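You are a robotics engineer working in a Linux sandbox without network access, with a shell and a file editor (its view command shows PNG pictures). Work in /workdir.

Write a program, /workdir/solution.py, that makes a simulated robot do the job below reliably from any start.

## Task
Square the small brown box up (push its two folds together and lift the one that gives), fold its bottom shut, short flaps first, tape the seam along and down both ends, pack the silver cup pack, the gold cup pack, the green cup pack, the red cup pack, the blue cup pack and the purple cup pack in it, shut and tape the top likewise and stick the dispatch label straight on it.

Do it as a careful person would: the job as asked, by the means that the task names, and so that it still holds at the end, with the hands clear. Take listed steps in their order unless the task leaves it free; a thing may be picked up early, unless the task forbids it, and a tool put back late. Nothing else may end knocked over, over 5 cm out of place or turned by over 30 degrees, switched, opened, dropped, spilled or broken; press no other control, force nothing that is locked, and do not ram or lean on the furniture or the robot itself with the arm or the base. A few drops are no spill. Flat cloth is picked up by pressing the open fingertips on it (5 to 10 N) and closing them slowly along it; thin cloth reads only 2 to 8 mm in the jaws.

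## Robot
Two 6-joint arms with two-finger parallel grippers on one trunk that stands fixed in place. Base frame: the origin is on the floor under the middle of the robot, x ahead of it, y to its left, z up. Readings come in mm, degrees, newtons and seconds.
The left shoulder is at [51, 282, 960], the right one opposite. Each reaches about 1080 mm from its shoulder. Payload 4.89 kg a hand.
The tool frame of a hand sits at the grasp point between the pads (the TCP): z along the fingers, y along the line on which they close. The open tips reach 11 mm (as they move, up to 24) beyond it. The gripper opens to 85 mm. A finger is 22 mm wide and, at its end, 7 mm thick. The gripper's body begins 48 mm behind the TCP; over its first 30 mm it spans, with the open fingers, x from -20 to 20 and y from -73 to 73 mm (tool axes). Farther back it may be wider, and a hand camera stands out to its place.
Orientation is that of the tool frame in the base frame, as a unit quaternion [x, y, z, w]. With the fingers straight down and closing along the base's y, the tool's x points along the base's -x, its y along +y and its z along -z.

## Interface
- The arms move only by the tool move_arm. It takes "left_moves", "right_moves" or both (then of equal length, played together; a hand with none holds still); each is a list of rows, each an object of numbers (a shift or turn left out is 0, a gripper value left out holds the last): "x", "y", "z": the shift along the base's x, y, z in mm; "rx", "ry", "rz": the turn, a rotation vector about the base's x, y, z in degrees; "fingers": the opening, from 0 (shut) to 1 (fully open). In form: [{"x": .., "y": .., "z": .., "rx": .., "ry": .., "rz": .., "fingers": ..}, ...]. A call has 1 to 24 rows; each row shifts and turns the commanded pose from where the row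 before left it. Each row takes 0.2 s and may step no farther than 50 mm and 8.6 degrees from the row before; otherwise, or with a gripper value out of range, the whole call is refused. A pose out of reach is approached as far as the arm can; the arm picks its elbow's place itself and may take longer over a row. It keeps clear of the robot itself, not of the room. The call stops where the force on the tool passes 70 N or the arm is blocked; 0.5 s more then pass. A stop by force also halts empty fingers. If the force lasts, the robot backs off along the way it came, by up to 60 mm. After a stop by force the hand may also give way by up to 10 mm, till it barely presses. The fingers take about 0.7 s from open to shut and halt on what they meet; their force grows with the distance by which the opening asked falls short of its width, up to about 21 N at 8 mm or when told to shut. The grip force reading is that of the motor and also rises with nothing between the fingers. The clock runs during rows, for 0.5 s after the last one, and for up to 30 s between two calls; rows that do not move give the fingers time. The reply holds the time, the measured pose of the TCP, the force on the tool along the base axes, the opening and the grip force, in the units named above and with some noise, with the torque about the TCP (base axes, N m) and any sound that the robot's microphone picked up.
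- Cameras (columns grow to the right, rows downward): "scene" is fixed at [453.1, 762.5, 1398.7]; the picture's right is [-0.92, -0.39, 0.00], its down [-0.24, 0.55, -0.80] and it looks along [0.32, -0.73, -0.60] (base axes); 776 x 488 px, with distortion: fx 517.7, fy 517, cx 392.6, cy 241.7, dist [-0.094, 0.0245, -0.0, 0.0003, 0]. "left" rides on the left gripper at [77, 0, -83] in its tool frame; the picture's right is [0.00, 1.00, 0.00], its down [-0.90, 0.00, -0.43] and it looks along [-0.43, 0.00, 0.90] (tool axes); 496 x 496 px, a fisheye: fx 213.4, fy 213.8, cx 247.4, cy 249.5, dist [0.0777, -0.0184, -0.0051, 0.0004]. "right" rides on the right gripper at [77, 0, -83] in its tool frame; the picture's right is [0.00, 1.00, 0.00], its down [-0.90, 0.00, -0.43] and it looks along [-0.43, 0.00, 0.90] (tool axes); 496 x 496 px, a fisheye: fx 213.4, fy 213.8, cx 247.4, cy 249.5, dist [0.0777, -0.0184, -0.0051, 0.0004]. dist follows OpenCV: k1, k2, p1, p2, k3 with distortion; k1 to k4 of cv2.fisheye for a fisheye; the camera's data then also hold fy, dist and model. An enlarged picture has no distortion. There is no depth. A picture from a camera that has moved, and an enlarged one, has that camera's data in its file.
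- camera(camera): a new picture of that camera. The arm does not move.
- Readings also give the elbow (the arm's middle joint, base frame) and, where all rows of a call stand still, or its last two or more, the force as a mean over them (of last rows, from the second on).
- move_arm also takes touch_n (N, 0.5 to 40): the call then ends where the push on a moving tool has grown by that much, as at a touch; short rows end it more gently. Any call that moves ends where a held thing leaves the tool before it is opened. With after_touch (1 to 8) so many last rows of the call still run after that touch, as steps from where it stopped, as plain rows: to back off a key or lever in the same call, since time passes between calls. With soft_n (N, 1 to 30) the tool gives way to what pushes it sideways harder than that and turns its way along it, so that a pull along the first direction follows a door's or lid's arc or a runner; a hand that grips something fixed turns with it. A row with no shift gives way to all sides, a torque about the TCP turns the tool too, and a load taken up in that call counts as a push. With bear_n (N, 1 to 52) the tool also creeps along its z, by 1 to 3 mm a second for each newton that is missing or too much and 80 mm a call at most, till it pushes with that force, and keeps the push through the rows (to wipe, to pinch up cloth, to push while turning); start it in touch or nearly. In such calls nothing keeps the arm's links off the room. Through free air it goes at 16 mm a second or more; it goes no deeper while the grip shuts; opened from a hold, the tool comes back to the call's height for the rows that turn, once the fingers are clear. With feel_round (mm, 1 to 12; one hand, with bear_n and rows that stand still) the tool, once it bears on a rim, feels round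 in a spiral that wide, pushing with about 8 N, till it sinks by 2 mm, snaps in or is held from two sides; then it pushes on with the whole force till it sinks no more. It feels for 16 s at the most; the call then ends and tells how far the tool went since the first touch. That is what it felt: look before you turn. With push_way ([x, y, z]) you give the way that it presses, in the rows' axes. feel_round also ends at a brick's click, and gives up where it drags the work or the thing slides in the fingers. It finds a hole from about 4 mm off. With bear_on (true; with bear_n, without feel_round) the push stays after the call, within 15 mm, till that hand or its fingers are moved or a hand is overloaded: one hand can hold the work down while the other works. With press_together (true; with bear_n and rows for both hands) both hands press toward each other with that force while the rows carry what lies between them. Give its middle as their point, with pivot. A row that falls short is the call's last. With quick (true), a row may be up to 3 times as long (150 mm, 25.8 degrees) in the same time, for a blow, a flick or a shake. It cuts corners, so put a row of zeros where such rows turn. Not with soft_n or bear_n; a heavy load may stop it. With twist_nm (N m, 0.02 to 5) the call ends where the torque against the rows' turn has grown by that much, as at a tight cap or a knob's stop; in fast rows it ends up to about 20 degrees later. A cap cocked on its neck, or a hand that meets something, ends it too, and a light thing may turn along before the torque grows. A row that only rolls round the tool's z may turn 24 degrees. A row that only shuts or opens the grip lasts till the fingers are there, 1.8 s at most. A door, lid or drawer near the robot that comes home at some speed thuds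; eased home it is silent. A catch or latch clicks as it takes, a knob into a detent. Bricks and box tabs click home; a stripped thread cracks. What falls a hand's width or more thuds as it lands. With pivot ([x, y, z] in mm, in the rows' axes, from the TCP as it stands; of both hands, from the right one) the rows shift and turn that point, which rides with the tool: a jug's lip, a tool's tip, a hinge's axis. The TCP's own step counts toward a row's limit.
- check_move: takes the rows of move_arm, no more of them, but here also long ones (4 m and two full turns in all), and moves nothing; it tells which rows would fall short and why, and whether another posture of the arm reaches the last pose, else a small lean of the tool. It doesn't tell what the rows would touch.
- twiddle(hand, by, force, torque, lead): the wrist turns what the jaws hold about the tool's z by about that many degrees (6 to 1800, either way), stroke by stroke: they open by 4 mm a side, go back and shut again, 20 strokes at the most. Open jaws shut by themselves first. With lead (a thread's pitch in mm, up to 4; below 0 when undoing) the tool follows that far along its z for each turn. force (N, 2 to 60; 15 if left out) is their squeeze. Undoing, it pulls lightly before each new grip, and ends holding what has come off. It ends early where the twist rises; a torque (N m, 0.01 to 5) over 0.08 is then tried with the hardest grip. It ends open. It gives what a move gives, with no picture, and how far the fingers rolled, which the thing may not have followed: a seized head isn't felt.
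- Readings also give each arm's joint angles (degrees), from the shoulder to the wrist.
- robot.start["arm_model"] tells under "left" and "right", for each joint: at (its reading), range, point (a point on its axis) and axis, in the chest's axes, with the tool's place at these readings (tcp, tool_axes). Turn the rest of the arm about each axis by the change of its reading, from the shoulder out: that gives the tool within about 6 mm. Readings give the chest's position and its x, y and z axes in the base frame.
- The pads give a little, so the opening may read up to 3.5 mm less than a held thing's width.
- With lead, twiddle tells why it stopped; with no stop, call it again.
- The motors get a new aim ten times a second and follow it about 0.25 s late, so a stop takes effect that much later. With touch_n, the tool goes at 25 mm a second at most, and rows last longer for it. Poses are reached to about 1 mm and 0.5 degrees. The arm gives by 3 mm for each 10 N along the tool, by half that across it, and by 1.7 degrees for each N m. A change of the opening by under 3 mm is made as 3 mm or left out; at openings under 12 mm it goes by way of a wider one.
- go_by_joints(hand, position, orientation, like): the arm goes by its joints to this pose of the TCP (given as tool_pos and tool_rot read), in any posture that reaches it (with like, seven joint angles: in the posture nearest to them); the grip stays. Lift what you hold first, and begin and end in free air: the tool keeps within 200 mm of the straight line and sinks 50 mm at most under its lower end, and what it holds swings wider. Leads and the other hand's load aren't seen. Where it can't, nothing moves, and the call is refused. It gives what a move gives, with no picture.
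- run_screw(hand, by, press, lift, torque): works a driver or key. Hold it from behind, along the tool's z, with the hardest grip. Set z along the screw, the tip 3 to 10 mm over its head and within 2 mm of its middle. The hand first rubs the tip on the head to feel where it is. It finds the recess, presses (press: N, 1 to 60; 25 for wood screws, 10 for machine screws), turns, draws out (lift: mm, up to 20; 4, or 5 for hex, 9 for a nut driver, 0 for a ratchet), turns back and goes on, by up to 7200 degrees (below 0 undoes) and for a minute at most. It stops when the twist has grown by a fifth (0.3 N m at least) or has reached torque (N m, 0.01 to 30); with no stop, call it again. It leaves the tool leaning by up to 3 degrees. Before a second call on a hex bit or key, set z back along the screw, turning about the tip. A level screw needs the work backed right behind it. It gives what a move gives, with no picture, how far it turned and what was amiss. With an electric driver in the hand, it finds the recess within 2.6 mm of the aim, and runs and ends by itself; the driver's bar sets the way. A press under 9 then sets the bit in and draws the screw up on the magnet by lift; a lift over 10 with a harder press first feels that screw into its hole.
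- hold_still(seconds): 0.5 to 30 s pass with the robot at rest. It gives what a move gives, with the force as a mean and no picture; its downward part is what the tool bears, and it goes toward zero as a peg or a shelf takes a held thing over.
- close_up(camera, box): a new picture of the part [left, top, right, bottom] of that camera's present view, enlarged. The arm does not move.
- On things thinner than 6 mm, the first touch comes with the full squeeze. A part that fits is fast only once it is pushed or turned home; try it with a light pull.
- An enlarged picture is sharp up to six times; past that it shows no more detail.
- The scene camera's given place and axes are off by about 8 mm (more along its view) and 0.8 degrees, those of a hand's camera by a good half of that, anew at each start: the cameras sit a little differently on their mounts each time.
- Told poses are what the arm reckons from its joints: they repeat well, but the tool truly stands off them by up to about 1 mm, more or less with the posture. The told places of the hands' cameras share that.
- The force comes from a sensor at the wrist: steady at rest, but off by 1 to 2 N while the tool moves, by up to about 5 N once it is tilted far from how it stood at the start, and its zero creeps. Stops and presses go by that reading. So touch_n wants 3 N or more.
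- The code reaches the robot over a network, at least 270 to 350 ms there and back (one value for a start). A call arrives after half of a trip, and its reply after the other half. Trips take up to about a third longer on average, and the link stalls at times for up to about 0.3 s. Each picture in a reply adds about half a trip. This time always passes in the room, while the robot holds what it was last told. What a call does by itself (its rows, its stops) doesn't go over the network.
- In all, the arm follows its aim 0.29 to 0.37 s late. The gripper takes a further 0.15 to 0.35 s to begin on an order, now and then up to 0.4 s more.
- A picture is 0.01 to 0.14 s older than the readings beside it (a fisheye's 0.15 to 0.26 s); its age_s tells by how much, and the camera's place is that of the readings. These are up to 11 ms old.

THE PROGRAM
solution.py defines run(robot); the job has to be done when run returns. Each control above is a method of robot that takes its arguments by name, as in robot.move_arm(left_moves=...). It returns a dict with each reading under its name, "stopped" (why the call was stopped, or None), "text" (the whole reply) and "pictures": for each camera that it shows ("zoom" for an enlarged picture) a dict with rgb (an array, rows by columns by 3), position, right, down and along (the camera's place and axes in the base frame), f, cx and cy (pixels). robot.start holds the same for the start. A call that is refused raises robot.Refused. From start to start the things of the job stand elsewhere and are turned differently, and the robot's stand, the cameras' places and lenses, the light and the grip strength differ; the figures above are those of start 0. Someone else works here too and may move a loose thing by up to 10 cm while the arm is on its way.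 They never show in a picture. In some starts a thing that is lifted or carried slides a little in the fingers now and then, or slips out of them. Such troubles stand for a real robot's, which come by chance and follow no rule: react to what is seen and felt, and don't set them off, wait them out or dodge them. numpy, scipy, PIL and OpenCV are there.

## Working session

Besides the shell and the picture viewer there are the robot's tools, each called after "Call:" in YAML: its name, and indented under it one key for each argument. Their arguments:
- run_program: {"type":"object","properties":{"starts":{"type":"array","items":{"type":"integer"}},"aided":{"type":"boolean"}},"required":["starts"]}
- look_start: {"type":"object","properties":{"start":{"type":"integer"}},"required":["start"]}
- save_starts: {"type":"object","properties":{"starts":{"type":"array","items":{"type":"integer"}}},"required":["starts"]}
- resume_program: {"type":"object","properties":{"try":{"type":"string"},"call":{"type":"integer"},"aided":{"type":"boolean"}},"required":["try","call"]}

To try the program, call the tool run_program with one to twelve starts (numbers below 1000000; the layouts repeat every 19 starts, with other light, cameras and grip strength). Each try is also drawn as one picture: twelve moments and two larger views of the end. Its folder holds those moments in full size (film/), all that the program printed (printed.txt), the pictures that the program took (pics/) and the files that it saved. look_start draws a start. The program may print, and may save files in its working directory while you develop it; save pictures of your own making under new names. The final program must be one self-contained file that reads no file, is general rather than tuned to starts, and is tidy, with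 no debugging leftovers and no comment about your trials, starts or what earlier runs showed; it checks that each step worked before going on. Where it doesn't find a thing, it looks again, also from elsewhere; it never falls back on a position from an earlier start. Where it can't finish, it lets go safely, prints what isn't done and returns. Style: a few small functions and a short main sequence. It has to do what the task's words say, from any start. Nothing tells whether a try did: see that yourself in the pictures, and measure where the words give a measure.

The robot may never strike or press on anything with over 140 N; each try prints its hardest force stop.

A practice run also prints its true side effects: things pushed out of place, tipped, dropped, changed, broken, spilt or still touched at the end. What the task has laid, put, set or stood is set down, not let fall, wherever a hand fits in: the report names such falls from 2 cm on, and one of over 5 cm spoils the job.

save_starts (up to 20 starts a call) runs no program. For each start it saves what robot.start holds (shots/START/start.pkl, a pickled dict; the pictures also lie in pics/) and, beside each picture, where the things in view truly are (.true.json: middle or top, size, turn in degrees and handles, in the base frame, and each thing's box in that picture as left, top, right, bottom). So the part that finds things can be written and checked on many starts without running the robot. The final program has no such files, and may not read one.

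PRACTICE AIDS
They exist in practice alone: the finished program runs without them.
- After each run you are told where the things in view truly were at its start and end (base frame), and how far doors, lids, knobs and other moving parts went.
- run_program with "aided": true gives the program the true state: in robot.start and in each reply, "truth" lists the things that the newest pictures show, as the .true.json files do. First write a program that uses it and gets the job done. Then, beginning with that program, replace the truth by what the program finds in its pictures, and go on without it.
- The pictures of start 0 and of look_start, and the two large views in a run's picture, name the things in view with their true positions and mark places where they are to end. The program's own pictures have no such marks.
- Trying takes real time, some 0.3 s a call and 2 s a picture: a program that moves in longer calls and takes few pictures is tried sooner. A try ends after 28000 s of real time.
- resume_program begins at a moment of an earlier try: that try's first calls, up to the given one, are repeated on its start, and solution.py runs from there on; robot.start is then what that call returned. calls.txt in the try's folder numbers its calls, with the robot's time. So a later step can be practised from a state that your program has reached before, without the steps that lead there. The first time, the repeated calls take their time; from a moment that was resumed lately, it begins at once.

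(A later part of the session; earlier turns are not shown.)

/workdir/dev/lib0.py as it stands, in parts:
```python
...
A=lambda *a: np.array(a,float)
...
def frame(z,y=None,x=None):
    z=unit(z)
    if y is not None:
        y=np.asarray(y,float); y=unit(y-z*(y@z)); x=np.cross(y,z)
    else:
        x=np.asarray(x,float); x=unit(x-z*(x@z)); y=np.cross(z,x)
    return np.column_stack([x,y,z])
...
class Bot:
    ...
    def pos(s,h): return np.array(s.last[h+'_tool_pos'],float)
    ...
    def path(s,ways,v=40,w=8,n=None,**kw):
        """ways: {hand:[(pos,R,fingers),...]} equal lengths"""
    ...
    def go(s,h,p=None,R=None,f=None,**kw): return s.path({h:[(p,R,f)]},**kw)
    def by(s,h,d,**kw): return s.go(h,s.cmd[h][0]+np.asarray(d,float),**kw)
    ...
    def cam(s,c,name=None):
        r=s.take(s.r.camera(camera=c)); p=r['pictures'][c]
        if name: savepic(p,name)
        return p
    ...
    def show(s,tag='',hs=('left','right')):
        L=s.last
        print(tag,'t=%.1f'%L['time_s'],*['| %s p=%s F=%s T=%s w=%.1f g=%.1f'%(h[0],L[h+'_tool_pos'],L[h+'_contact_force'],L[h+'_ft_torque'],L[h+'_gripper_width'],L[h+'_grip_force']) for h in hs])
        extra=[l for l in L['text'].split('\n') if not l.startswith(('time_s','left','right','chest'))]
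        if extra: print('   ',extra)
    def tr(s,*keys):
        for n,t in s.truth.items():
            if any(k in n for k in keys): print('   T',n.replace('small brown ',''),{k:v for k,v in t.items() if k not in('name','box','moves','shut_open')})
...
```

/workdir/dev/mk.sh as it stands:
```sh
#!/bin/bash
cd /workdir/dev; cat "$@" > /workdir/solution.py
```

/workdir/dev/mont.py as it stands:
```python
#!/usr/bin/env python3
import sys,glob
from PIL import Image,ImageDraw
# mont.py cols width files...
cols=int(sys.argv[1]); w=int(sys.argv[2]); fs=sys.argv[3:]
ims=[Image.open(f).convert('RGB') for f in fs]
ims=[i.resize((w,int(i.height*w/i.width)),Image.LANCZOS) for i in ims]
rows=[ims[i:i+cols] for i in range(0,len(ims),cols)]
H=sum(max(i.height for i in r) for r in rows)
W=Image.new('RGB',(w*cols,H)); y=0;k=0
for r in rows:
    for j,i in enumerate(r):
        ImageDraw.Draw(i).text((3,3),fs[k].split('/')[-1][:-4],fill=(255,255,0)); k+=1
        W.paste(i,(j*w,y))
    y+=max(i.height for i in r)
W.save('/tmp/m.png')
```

View /tmp/m.png

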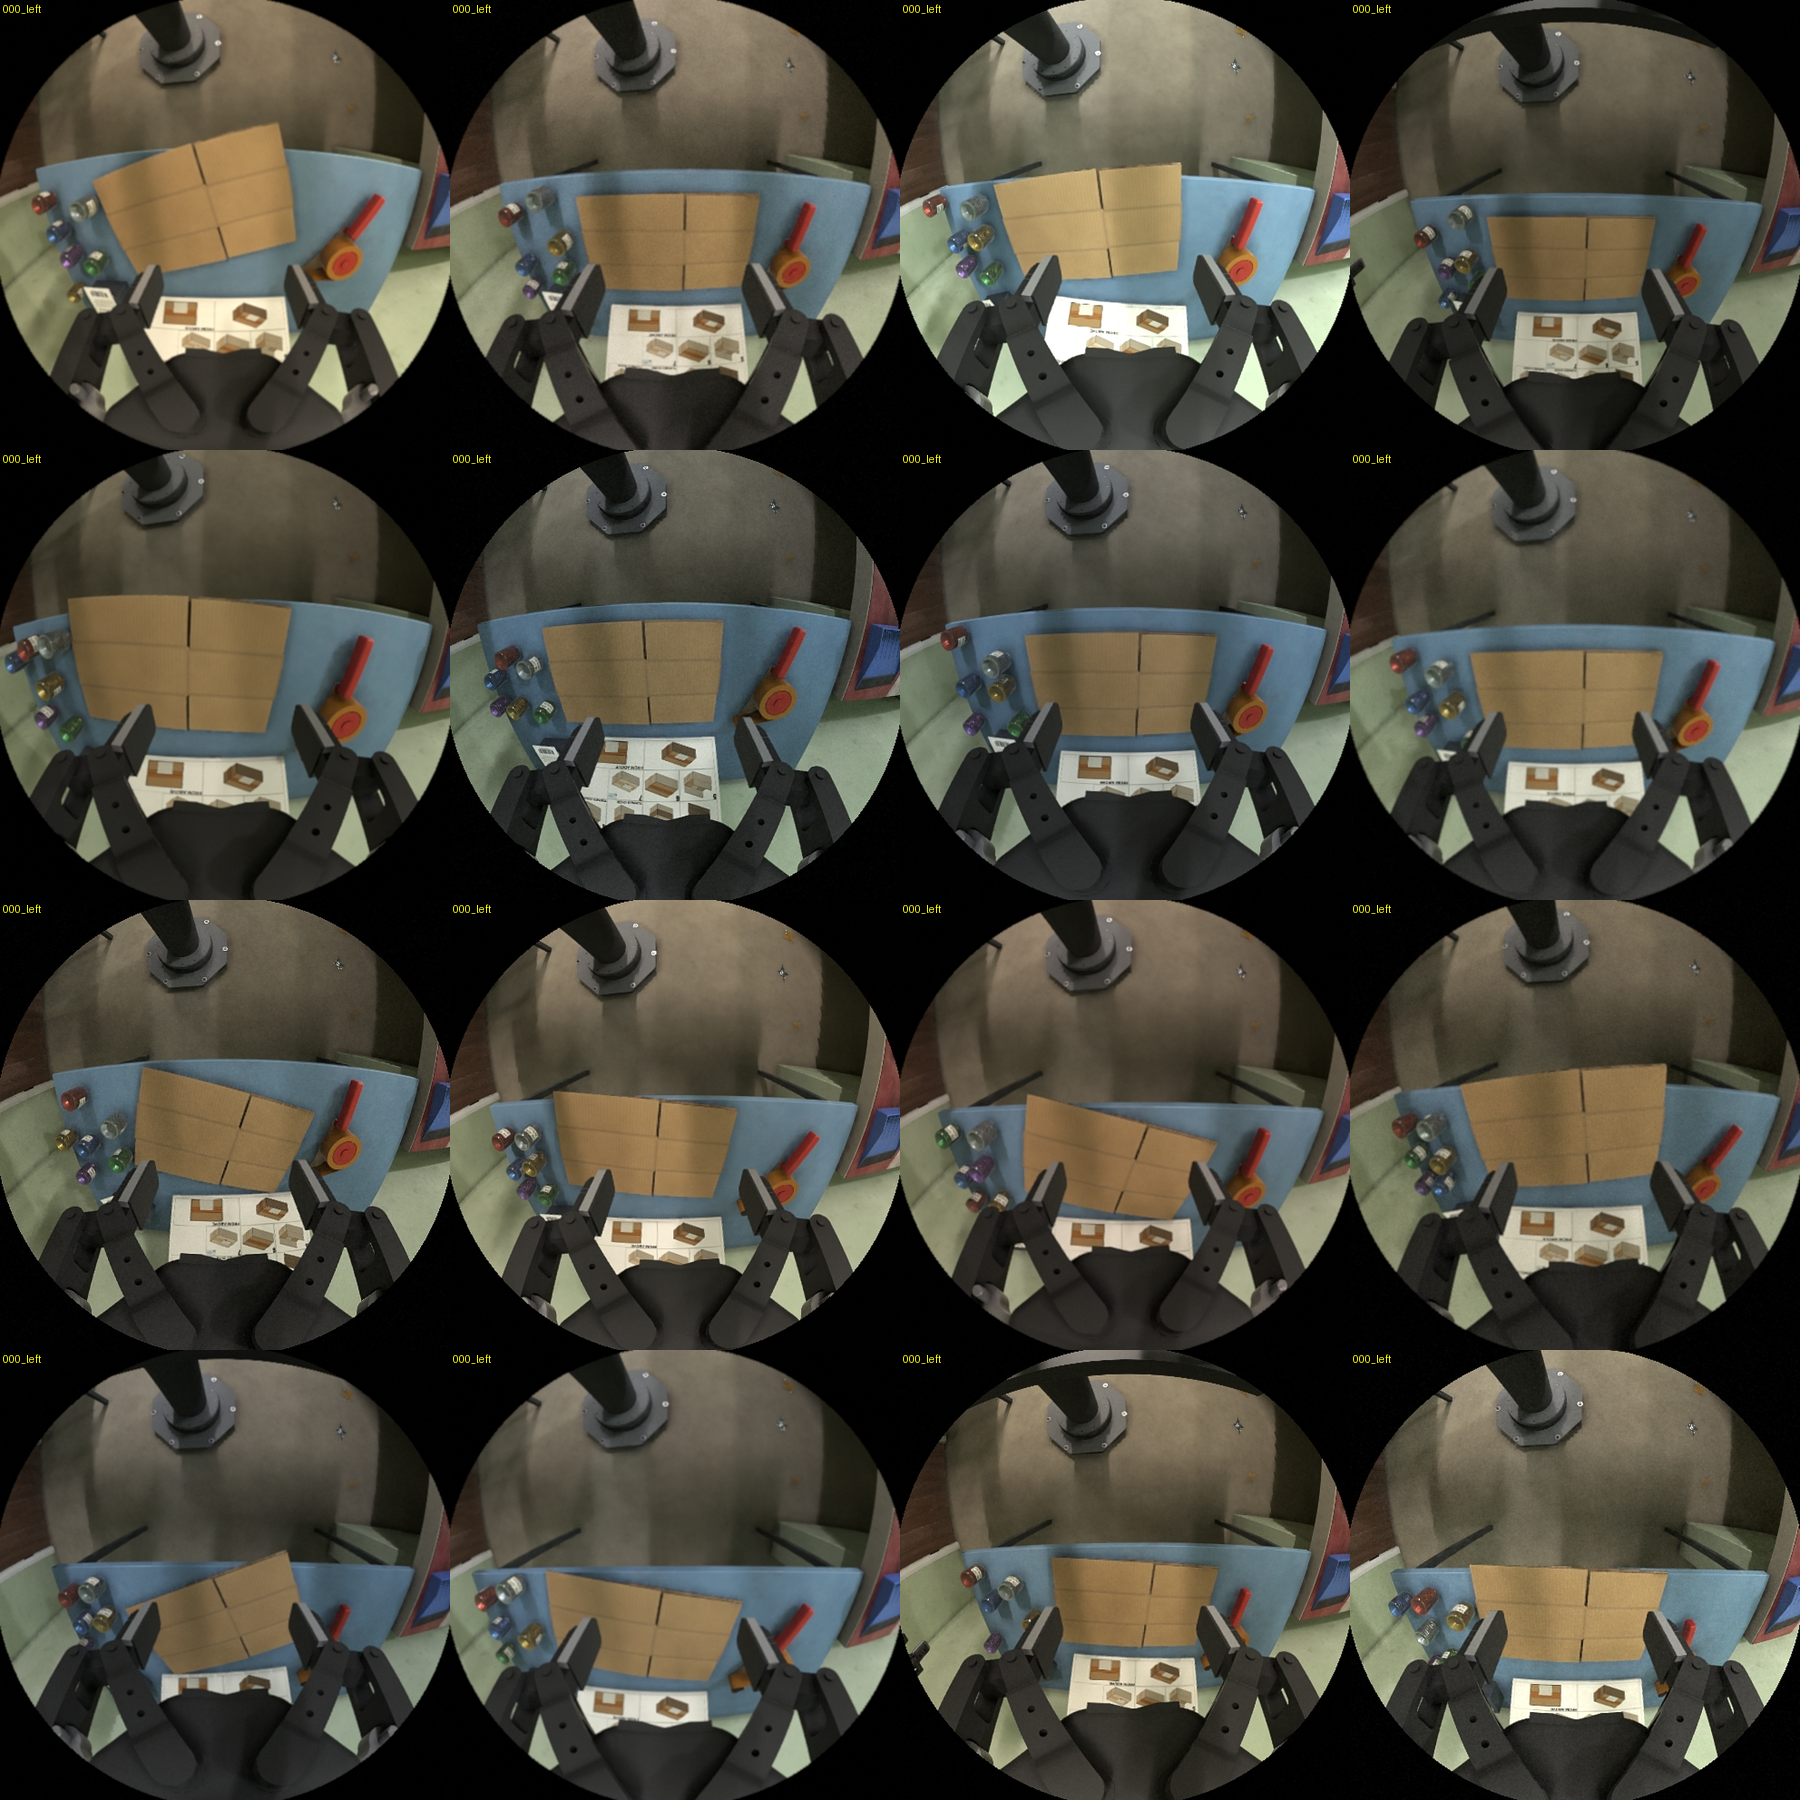

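View /tmp/m6.png

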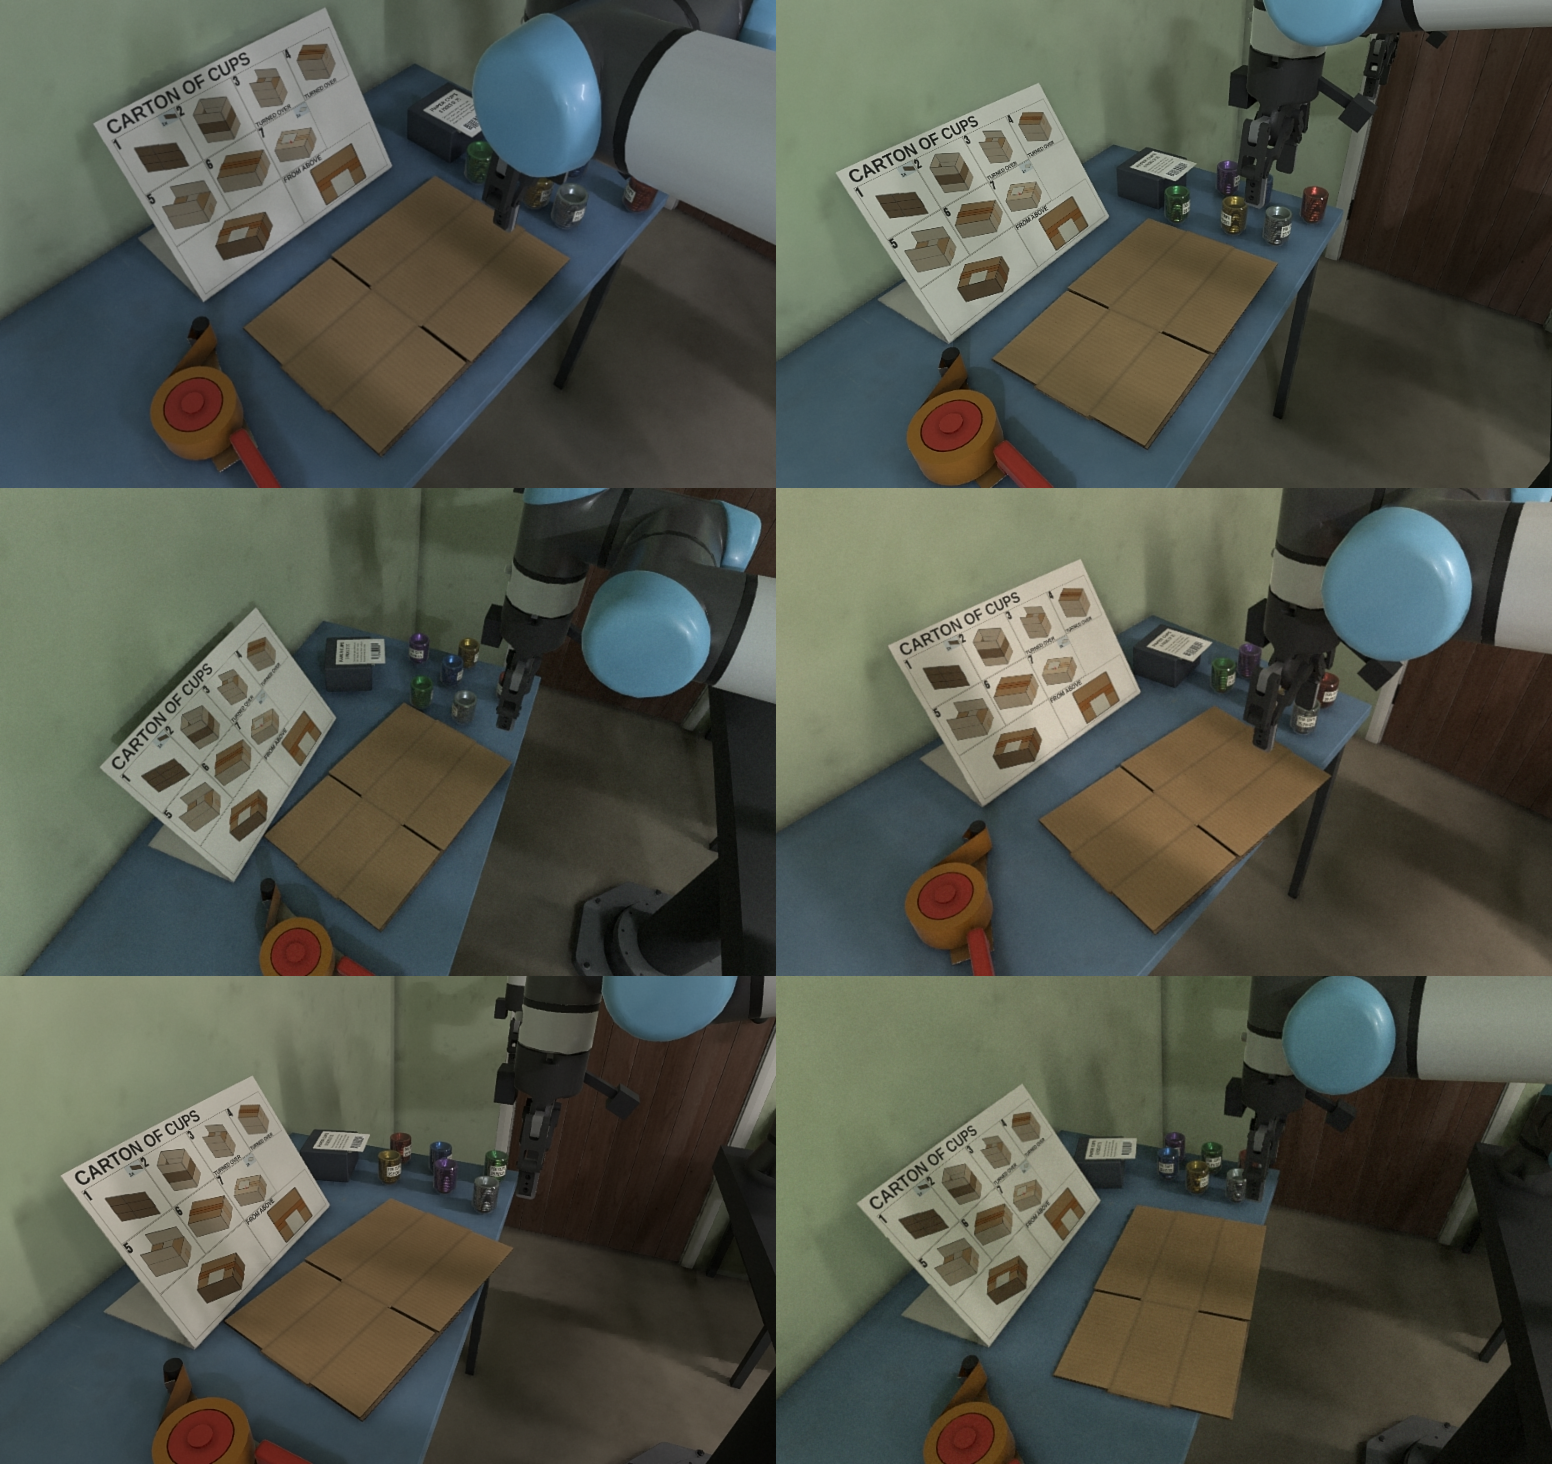

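View /tmp/m12.png

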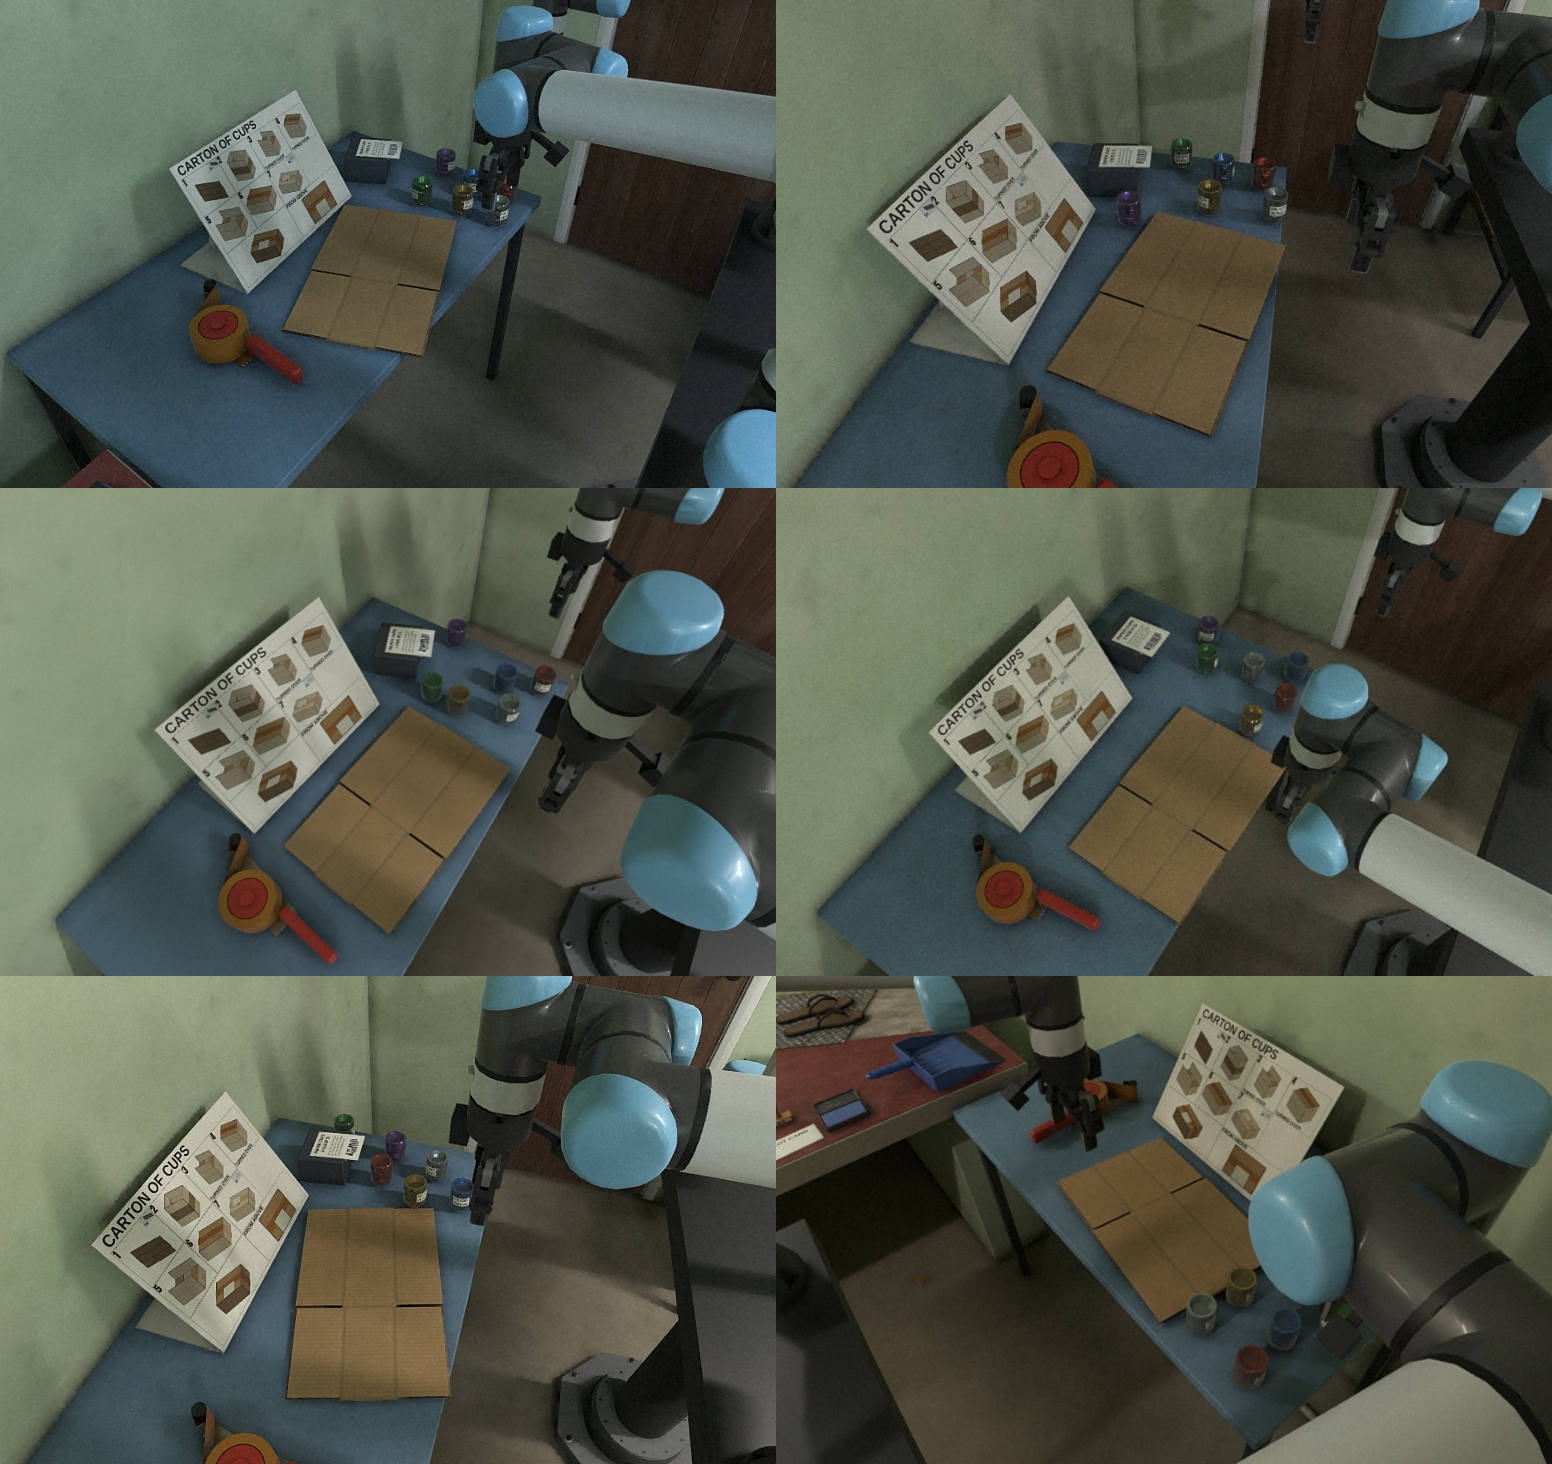

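```bash
cd /workdir/dev
cat > kin.py <<'E'
import numpy as np,pickle
from scipy.spatial.transform import Rotation as Rot
M=pickle.load(open('/workdir/shots/0/start.pkl','rb'))['arm_model']
IDX=[0,1,3,4,5,6]
def rv(a,t):
    K=np.array([[0,-a[2],a[1]],[a[2],0,-a[0]],[-a[1],a[0],0]]); return np.eye(3)+np.sin(t)*K+(1-np.cos(t))*K@K
class Arm:
    def __init__(s,h):
        m=M[h]; s.h=h
        s.at=np.array(m['at'])[IDX]; s.P=np.array(m['point'])[IDX]+[0,0,960]; s.Ax=np.array(m['axis'])[IDX]; s.Ax/=np.linalg.norm(s.Ax,axis=1)[:,None]
        s.rng=np.array(m['range'])[IDX]; s.tcp=np.array(m['tcp'])+[0,0,960]; s.R0=Rot.from_matrix(np.array(m['tool_axes']).T).as_matrix()
    def fk(s,q):
        R=np.eye(3);t=np.zeros(3);P=[];Ax=[]
        for i in range(6):
            P.append(R@s.P[i]+t);Ax.append(R@s.Ax[i])
            r=rv(s.Ax[i],np.radians(q[i]-s.at[i])); t=t+R@(s.P[i]-r@s.P[i]); R=R@r
        return R@s.tcp+t,R@s.R0,np.array(P),np.array(Ax)
    def ik(s,p,R,q0,it=60,clip=True):
        q=np.array(q0,float)
        for _ in range(it):
            pp,RR,P,Ax=s.fk(q)
            e=np.r_[(p-pp)/300,Rot.from_matrix(R@RR.T).as_rotvec()]
            if np.linalg.norm(e)<1e-4: break
            J=np.r_[np.cross(Ax,pp-P).T/300,Ax.T]
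            d=np.linalg.solve(J.T@J+1e-4*np.eye(6),J.T@e); d*=min(1,0.3/np.abs(d).max())
            q+=np.degrees(d)
            if clip: q=np.clip(q,s.rng[:,0],s.rng[:,1])
        return q,np.linalg.norm(e)*300
    def allik(s,p,R,n=40):
        rs=np.random.RandomState(0); out=[]
        for _ in range(n):
            q,e=s.ik(p,R,rs.uniform(s.rng[:,0],s.rng[:,1]))
            if e<1 and not any(np.abs(q-o).max()<2 for o in out): out.append(q)
        return out
ARM={h:Arm(h) for h in('left','right')}
if __name__=='__main__':
    np.set_printoptions(precision=1,suppress=True)
    print(ARM['left'].fk([-25.3,9.3,87.9,97.1,89.8,-25.3])[:3])
    print(ARM['right'].fk([1,54.9,25.2,80.1,90,1])[:3])
E
python3 kin.py
cat > e2.py <<'E'
def snap(b,n,keys=('wall',)):
    b.truth={}
    b.cam('scene',n); b.show(n); b.tr(*keys)
def run(robot):
    b=Bot(robot)
    RL=frame([0,0,-1],y=[1,0,0])   # tool x = +y (camera to the left)
    RR=frame([0,0,-1],y=[-1,0,0])  # camera to the right
    print(RL[:,0],RR[:,0])
    b.path({'left':[(A(765,440,900),RL,0.5)],'right':[(A(765,-36,900),RR,0.5)]})
    b.path({'left':[(A(765,440,780),RL,0.5)],'right':[(A(765,-36,780),RR,0.5)]}); b.show()
    b.by('left',[0,0,-30],touch_n=4,v=3); b.show('table')
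    b.by('left',[0,0,2]); b.show()
    z=b.pos('left')[2]
    b.go('right',A(765,-36,z))
    b.by('left',[0,-8,0])
    snap(b,'s0')
    b.by('right',[0,14,0],touch_n=4,v=1.5); b.show('touch')
    p0=b.pos('right')
    for k in range(9):
        pts=[]
        for a in np.linspace(10*k,10*k+10,6)[1:]:
            a=np.radians(a+1); pts.append((p0+A(0,180*(1-np.cos(a))+1,180*np.sin(a)-3),None,None))
        b.path({'right':pts},v=5); b.show(str(k))
        if k%2==0: snap(b,'s%d'%(k+1))
    b.by('right',[0,-60,0],v=5); snap(b,'t0'); robot.hold_still(seconds=3); snap(b,'t1')
E
./mk.sh lib0.py e2.py
```

```text
(array([ 621.4,  536.2, 1088. ]), array([[-1.,  0., -0.],
       [ 0.,  1., -0.],
       [ 0., -0., -1.]]), array([[  60. ,  420. ,  960. ],
       [ 119. ,  295.3,  960. ],
       [ 125.1,  443.1, 1379.4],
       [ 476.7,  609.2, 1330.3],
       [ 531. ,  494.5, 1330.3],
       [ 621.4,  536.7, 1230. ]]))
(array([ 891.4, -271.4, 1029.6]), array([[-1., -0., -0.],
       [-0.,  1.,  0.],
       [ 0.,  0., -1.]]), array([[  60. , -420. ,  960. ],
       [  57.5, -282. ,  960. ],
       [ 407.5, -406.9, 1204.3],
       [ 793.6, -400.1, 1271.7],
       [ 791.4, -273.2, 1271.7],
       [ 891.4, -271.4, 1171.7]]))
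```

Call:
run_program:
  starts: [1]
  aided: true

```text
start 1: the program ran to its end; ended at 53 s after 26 calls; force stops 1, the hardest at 72 N; side effects: none; picture: runs/004_start1/film.png
truly, at the start (base frame, mm): small brown box middle [765.0, 290.0, 742.0], turned -90.0 degrees; silver cup pack middle [615.0, -101.0, 774.0], turned -43.0 degrees; small brown box inside top [720.0, 290.0, 833.0], turned -90.0 degrees; gold cup pack middle [734.0, -74.0, 774.0], turned -174.0 degrees; green cup pack middle [830.0, -95.0, 774.0], turned -81.0 degrees; red cup pack middle [652.0, -217.0, 774.0], turned -124.0 degrees; blue cup pack middle [813.0, -228.0, 774.0], turned 87.0 degrees; purple cup pack middle [910.0, -250.0, 774.0], turned -121.0 degrees; dispatch label middle [940.0, -130.0, 815.0], turned -90.0 degrees; small brown box back bottom flap middle [669.0, 110.0, 752.0], turned to 0.0 degrees (shut 90.0, open 0.0); small brown box front bottom flap middle [669.0, 290.0, 742.0], turned to 0.0 degrees (shut 90.0, open 0.0); small brown box left bottom flap middle [673.0, 330.0, 749.0], turned to 0.0 degrees (shut 90.0, open 0.0); small brown box right bottom flap middle [673.0, 70.0, 745.0], turned to -0.0 degrees (shut 90.0, open 0.0); small brown box back wall middle [765.0, 110.0, 752.0], turned to 178.0 degrees (shut 90.0, open 0.0); small brown box left wall middle [765.0, 330.0, 749.0], turned to 2.0 degrees (shut 90.0, open 0.0); label feeder middle [966.0, -130.0, 777.0], turned -90.0 degrees
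truly, at the end (base frame, mm): silver cup pack middle [615.0, -101.0, 774.0], turned -43.0 degrees; small brown box inside top [723.0, 309.0, 833.0], turned -89.0 degrees; gold cup pack middle [733.0, -78.0, 774.0], turned -174.0 degrees; green cup pack middle [830.0, -95.0, 774.0], turned -81.0 degrees; red cup pack middle [652.0, -217.0, 774.0], turned -124.0 degrees; blue cup pack middle [813.0, -228.0, 774.0], turned 87.0 degrees; purple cup pack middle [910.0, -250.0, 774.0], turned -121.0 degrees; dispatch label middle [940.0, -130.0, 815.0], turned -90.0 degrees; red tape gun middle [789.0, 542.0, 769.0], turned -10.0 degrees; small brown box left wall middle [767.0, 350.0, 749.0], turned to 2.0 degrees (shut 90.0, open 0.0); small brown box left bottom flap middle [674.0, 349.0, 749.0], turned to 0.0 degrees (shut 90.0, open 0.0); small brown box left top flap middle [859.0, 351.0, 749.0], turned to 0.0 degrees (shut 90.0, open 0.0); small brown box front bottom flap middle [671.0, 308.0, 742.0], turned to 0.0 degrees (shut 90.0, open 0.0); small brown box front top flap middle [864.0, 311.0, 742.0], turned to 0.0 degrees (shut 90.0, open 0.0); small brown box back wall middle [770.0, 130.0, 752.0], turned to 178.0 degrees (shut 90.0, open 0.0); small brown box back bottom flap middle [674.0, 129.0, 752.0], turned to 0.1 degrees (shut 90.0, open 0.0)
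truly, parts that move: small brown box back bottom flap turns from 90 (shut) to 0 (open) degrees: 0 at the start, 0 to 0.1 on the way, 0.1 at the end; small brown box front bottom flap turns from 90 (shut) to 0 (open) degrees: 0 at the start, 0 to 0 on the way, 0 at the end; small brown box left bottom flap turns from 90 (shut) to 0 (open) degrees: 0 at the start, 0 to 0 on the way, 0 at the end; small brown box right bottom flap turns from 90 (shut) to 0 (open) degrees: -0 at the start, -0 to -0 on the way, 0 at the end; small brown box back wall turns from 90 (shut) to 0 (open) degrees: 178 at the start, 157.3 to 178 on the way, 178 at the end; small brown box left wall turns from 90 (shut) to 0 (open) degrees: 2 at the start, 2 to 22.7 on the way, 2 at the end; small brown box left top flap turns from 90 (shut) to 0 (open) degrees: 0 at the start, 0 to 0 on the way, 0 at the end; small brown box back top flap turns from 90 (shut) to 0 (open) degrees: 0 at the start, 0 to 0 on the way, 0 at the end
[-0.8, -0.6, -0.3] T=[0.09, -0.13, 0.0] w=42.0 g=0.0 | r p=[764.8, 93.1, 931.9] F=[-0.1, -0.2, 0.0] T=[0.05, -0.06, 0.0] w=42.9 g=0.0
    ['stops so far: 1, the hardest at 72 N']
s7 t=38.6 | l p=[764.7, 455.6, 763.5] F=[-0.8, -0.6, -0.3] T=[0.09, -0.13, 0.0] w=42.0 g=0.0 | r p=[764.8, 93.1, 931.9] F=[-0.1, -0.2, 0.0] T=[0.05, -0.06, 0.0] w=42.9 g=0.0
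    ['stops so far: 1, the hardest at 72 N']
   T box left wall {'centre': [767.0, 350.0, 749.0], 'axis': [-1.0, -0.01, 0.0], 'pivot': [768.0, 260.0, 750.0], 'now': 2.0}
   T box back wall {'centre': [770.0, 130.0, 752.0], 'axis': [-1.0, -0.01, 0.0], 'pivot': [772.0, 0.0, 750.0], 'now': 178.0}
7 t=42.4 | l p=[764.8, 455.6, 763.5] F=[-1.2, -0.3, -0.1] T=[0.04, -0.17, -0.01] w=42.0 g=0.1 | r p=[763.5, 122.5, 939.5] F=[0.3, -0.4, -0.3] T=[0.09, 0.01, 0.03] w=42.9 g=0.0
    ['stops so far: 1, the hardest at 72 N']
8 t=43.6 | l p=[764.8, 455.6, 763.5] F=[-0.9, -0.4, -0.2] T=[0.06, -0.13, -0.01] w=42.0 g=0.1 | r p=[763.6, 122.4, 939.5] F=[0.2, -0.2, -0.2] T=[0.05, -0.02, 0.03] w=42.9 g=0.0
    ['stops so far: 1, the hardest at 72 N']
s9 t=43.6 | l p=[764.8, 455.6, 763.5] F=[-0.9, -0.4, -0.2] T=[0.06, -0.13, -0.01] w=42.0 g=0.1 | r p=[763.6, 122.4, 939.5] F=[0.2, -0.2, -0.2] T=[0.05, -0.02, 0.03] w=42.9 g=0.0
    ['stops so far: 1, the hardest at 72 N']
   T box left wall {'centre': [767.0, 350.0, 749.0], 'axis': [-1.0, -0.01, 0.0], 'pivot': [768.0, 260.0, 750.0], 'now': 2.0}
   T box back wall {'centre': [770.0, 130.0, 752.0], 'axis': [-1.0, -0.01, 0.0], 'pivot': [772.0, 0.0, 750.0], 'now': 178.0}
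t0 t=47.8 | l p=[764.8, 455.6, 763.5] F=[-0.9, 0.0, 0.0] T=[0.0, -0.14, 0.0] w=42.0 g=0.1 | r p=[763.2, 62.8, 939.5] F=[-0.2, 0.4, -0.6] T=[-0.01, -0.02, 0.01] w=42.9 g=0.1
    ['stops so far: 1, the hardest at 72 N']
   T box left wall {'centre': [767.0, 350.0, 749.0], 'axis': [-1.0, -0.01, 0.0], 'pivot': [768.0, 260.0, 750.0], 'now': 2.0}
   T box back wall {'centre': [770.0, 130.0, 752.0], 'axis': [-1.0, -0.01, 0.0], 'pivot': [772.0, 0.0, 750.0], 'now': 178.0}
t1 t=47.8 | l p=[764.8, 455.6, 763.5] F=[-0.9, 0.0, 0.0] T=[0.0, -0.14, 0.0] w=42.0 g=0.1 | r p=[763.2, 62.8, 939.5] F=[-0.2, 0.4, -0.6] T=[-0.01, -0.02, 0.01] w=42.9 g=0.1
    ['stops so far: 1, the hardest at 72 N']
   T box left wall {'centre': [767.0, 350.0, 749.0], 'axis': [-1.0, -0.01, 0.0], 'pivot': [768.0, 260.0, 750.0], 'now': 2.0}
   T box back wall {'centre': [770.0, 130.0, 752.0], 'axis': [-1.0, -0.01, 0.0], 'pivot': [772.0, 0.0, 750.0], 'now': 178.0}
```

```bash
cd /workdir/runs; d=$(ls -d 0* | tail -1); cd $d; cat printed.txt | cut -c1-250; /workdir/dev/mont.py 3 560 s?.png t?.png
```

```text
[-0.  1.  0.] [-0. -1. -0.]
 t=4.9 | l p=[764.9, 440.2, 779.7] F=[-0.2, 0.9, 0.7] T=[-0.12, -0.05, 0.0] w=42.0 g=0.1 | r p=[765.3, -36.4, 779.6] F=[0.4, -1.0, 0.3] T=[0.16, 0.0, 0.03] w=43.2 g=0.1
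STOP stopped in row 9 (left hand): the force on the tool changed by as much as was asked; the commanded pose now lies on the row's line, as far along as the tool got
table t=7.6 | l p=[765.2, 440.4, 761.8] F=[-1.5, 0.0, 0.9] T=[-0.03, -0.15, 0.0] w=42.0 g=0.0 | r p=[765.3, -36.5, 779.7] F=[0.3, -0.8, 0.1] T=[0.12, -0.01, 0.02] w=43.2 g=0.1
    ["stopped in row 9 (left hand): the force on the tool changed by as much as was asked; the commanded pose now lies on the row's line, as far along as the tool got"]
 t=8.8 | l p=[765.4, 440.5, 764.0] F=[-0.3, -0.3, -0.4] T=[0.04, -0.04, 0.01] w=42.0 g=0.0 | r p=[765.3, -36.4, 779.7] F=[0.0, -0.5, -0.1] T=[0.09, -0.03, 0.03] w=43.2 g=0.0
s0 t=11.2 | l p=[764.8, 433.1, 763.7] F=[-0.4, 0.6, -0.1] T=[-0.09, -0.06, -0.01] w=42.0 g=0.1 | r p=[765.1, -36.2, 763.5] F=[0.4, -0.6, -0.2] T=[0.11, 0.01, 0.05] w=43.2 g=0.1
   T box left wall {'centre': [765.0, 330.0, 749.0], 'axis': [-1.0, 0.0, 0.0], 'pivot': [765.0, 240.0, 750.0], 'now': 2.0}
   T box back wall {'centre': [765.0, 110.0, 752.0], 'axis': [-1.0, 0.0, 0.0], 'pivot': [765.0, -20.0, 750.0], 'now': 178.0}
STOP stopped in row 10 (right hand): the force on the tool changed by as much as was asked; the commanded pose now lies on the row's line, as far along as the tool got
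touch t=14.7 | l p=[764.8, 434.3, 763.9] F=[-0.7, 1.5, -0.1] T=[-0.04, -0.11, 0.02] w=42.0 g=0.1 | r p=[764.8, -27.6, 763.8] F=[0.0, -1.4, -0.2] T=[0.11, -0.02, 0.03] w=43.2 g=0.0
    ["stopped in row 10 (right hand): the force on the tool changed by as much as was asked; the commanded pose now lies on the row's line, as far along as the tool got"]
0 t=17.7 | l p=[764.9, 435.8, 763.7] F=[-0.6, 5.0, -0.5] T=[0.02, -0.12, 0.03] w=42.0 g=0.2 | r p=[765.1, -25.1, 794.4] F=[0.1, -5.3, -0.9] T=[0.0, 0.04, 0.04] w=43.2 g=0.0
s1 t=17.7 | l p=[764.9, 435.8, 763.7] F=[-0.6, 5.0, -0.5] T=[0.02, -0.12, 0.03] w=42.0 g=0.2 | r p=[765.1, -25.1, 794.4] F=[0.1, -5.3, -0.9] T=[0.0, 0.04, 0.04] w=43.2 g=0.0
   T box left wall {'centre': [765.0, 335.0, 755.0], 'axis': [-1.0, 0.0, 0.0], 'pivot': [765.0, 245.0, 762.0], 'now': 2.0}
   T box back wall {'centre': [765.0, 116.0, 772.0], 'axis': [-1.0, 0.0, 0.0], 'pivot': [764.0, -14.0, 778.0], 'now': 178.0}
1 t=21.4 | l p=[764.9, 438.2, 763.9] F=[-0.5, 11.1, -0.6] T=[0.17, -0.09, 0.05] w=42.0 g=0.0 | r p=[766.1, -19.1, 825.6] F=[-0.3, -11.7, -0.1] T=[-0.17, 0.0, 0.08] w=43.2 g=0.0
2 t=24.5 | l p=[764.9, 442.1, 763.9] F=[-0.4, 21.7, -1.6] T=[0.4, -0.08, 0.08] w=42.0 g=0.0 | r p=[767.3, -9.5, 855.0] F=[-0.2, -23.8, 3.3] T=[-0.33, 0.06, 0.19] w=43.2 g=0.1
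s3 t=24.5 | l p=[764.9, 442.1, 763.9] F=[-0.4, 21.7, -1.6] T=[0.4, -0.08, 0.08] w=42.0 g=0.0 | r p=[767.3, -9.5, 855.0] F=[-0.2, -23.8, 3.3] T=[-0.33, 0.06, 0.19] w=43.2 g=0.1
   T box left wall {'centre': [766.0, 344.0, 767.0], 'axis': [-1.0, 0.0, 0.0], 'pivot': [766.0, 256.0, 786.0], 'now': 2.1}
   T box back wall {'centre': [766.0, 129.0, 814.0], 'axis': [-1.0, 0.0, 0.0], 'pivot': [767.0, 2.0, 839.0], 'now': 177.9}
3 t=28.3 | l p=[764.7, 447.4, 763.8] F=[0.5, 35.1, -2.5] T=[0.7, 0.05, 0.09] w=42.0 g=0.1 | r p=[768.2, 3.3, 883.3] F=[0.0, -39.3, 10.1] T=[-0.61, 0.17, 0.35] w=43.2 g=0.5
4 t=31.3 | l p=[764.8, 453.4, 763.8] F=[-0.1, 51.1, -4.9] T=[0.98, -0.28, 0.09] w=42.0 g=0.1 | r p=[769.9, 18.7, 910.4] F=[-1.7, -58.2, 18.9] T=[-0.88, 0.03, 0.65] w=43.2 g=2.7
s5 t=31.3 | l p=[764.8, 453.4, 763.8] F=[-0.1, 51.1, -4.9] T=[0.98, -0.28, 0.09] w=42.0 g=0.1 | r p=[769.9, 18.7, 910.4] F=[-1.7, -58.2, 18.9] T=[-0.88, 0.03, 0.65] w=43.2 g=2.7
   T box left wall {'centre': [766.0, 360.0, 778.0], 'axis': [-1.0, -0.01, 0.0], 'pivot': [767.0, 275.0, 809.0], 'now': 2.2}
   T box back wall {'centre': [768.0, 153.0, 853.0], 'axis': [-1.0, -0.01, 0.0], 'pivot': [769.0, 29.0, 893.0], 'now': 177.9}
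STOP stopped in row 6 (right hand): the force on the tool passed its limit at 72 N (the readings are from after the stop); the commanded pose is now the measured one
5 t=33.9 | l p=[764.5, 453.7, 763.1] F=[-1.0, 0.0, -0.2] T=[0.0, -0.17, 0.01] w=42.0 g=0.1 | r p=[770.5, 26.7, 918.0] F=[0.1, -1.1, -0.3] T=[0.15, -0.02, 0.01] w=41.5 g=0.0
    ['stops so far: 1, the hardest at 72 N', 'stopped in row 6 (right hand): the force on the tool passed its limit at 72 N (the readings are from after the stop); the commanded pose is now the measured one']
6 t=38.6 | l p=[764.7, 455.6, 763.5] F=[-0.8, -0.6, -0.3] T=[0.09, -0.13, 0.0] w=42.0 g=0.0 | r p=[764.8, 93.1, 931.9] F=[-0.1, -0.2, 0.0] T=[0.05, -0.06, 0.0] w=42.9 g=0.0
    ['stops so far: 1, the hardest at 72 N']
s7 t=38.6 | l p=[764.7, 455.6, 763.5] F=[-0.8, -0.6, -0.3] T=[0.09, -0.13, 0.0] w=42.0 g=0.0 | r p=[764.8, 93.1, 931.9] F=[-0.1, -0.2, 0.0] T=[0.05, -0.06, 0.0] w=42.9 g=0.0
    ['stops so far: 1, the hardest at 72 N']
   T box left wall {'centre': [767.0, 350.0, 749.0], 'axis': [-1.0, -0.01, 0.0], 'pivot': [768.0, 260.0, 750.0], 'now': 2.0}
   T box back wall {'centre': [770.0, 130.0, 752.0], 'axis': [-1.0, -0.01, 0.0], 'pivot': [772.0, 0.0, 750.0], 'now': 178.0}
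7 t=42.4 | l p=[764.8, 455.6, 763.5] F=[-1.2, -0.3, -0.1] T=[0.04, -0.17, -0.01] w=42.0 g=0.1 | r p=[763.5, 122.5, 939.5] F=[0.3, -0.4, -0.3] T=[0.09, 0.01, 0.03] w=42.9 g=0.0
    ['stops so far: 1, the hardest at 72 N']
8 t=43.6 | l p=[764.8, 455.6, 763.5] F=[-0.9, -0.4, -0.2] T=[0.06, -0.13, -0.01] w=42.0 g=0.1 | r p=[763.6, 122.4, 939.5] F=[0.2, -0.2, -0.2] T=[0.05, -0.02, 0.03] w=42.9 g=0.0
    ['stops so far: 1, the hardest at 72 N']
s9 t=43.6 | l p=[764.8, 455.6, 763.5] F=[-0.9, -0.4, -0.2] T=[0.06, -0.13, -0.01] w=42.0 g=0.1 | r p=[763.6, 122.4, 939.5] F=[0.2, -0.2, -0.2] T=[0.05, -0.02, 0.03] w=42.9 g=0.0
    ['stops so far: 1, the hardest at 72 N']
   T box left wall {'centre': [767.0, 350.0, 749.0], 'axis': [-1.0, -0.01, 0.0], 'pivot': [768.0, 260.0, 750.0], 'now': 2.0}
   T box back wall {'centre': [770.0, 130.0, 752.0], 'axis': [-1.0, -0.01, 0.0], 'pivot': [772.0, 0.0, 750.0], 'now': 178.0}
t0 t=47.8 | l p=[764.8, 455.6, 763.5] F=[-0.9, 0.0, 0.0] T=[0.0, -0.14, 0.0] w=42.0 g=0.1 | r p=[763.2, 62.8, 939.5] F=[-0.2, 0.4, -0.6] T=[-0.01, -0.02, 0.01] w=42.9 g=0.1
    ['stops so far: 1, the hardest at 72 N']
   T box left wall {'centre': [767.0, 350.0, 749.0], 'axis': [-1.0, -0.01, 0.0], 'pivot': [768.0, 260.0, 750.0], 'now': 2.0}
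   T box back wall {'centre': [770.0, 130.0, 752.0], 'axis': [-1.0, -0.01, 0.0], 'pivot': [772.0, 0.0, 750.0], 'now': 178.0}
t1 t=47.8 | l p=[764.8, 455.6, 763.5] F=[-0.9, 0.0, 0.0] T=[0.0, -0.14, 0.0] w=42.0 g=0.1 | r p=[763.2, 62.8, 939.5] F=[-0.2, 0.4, -0.6] T=[-0.01, -0.02, 0.01] w=42.9 g=0.1
    ['stops so far: 1, the hardest at 72 N']
   T box left wall {'centre': [767.0, 350.0, 749.0], 'axis': [-1.0, -0.01, 0.0], 'pivot': [768.0, 260.0, 750.0], 'now': 2.0}
   T box back wall {'centre': [770.0, 130.0, 752.0], 'axis': [-1.0, -0.01, 0.0], 'pivot': [772.0, 0.0, 750.0], 'now': 178.0}
```

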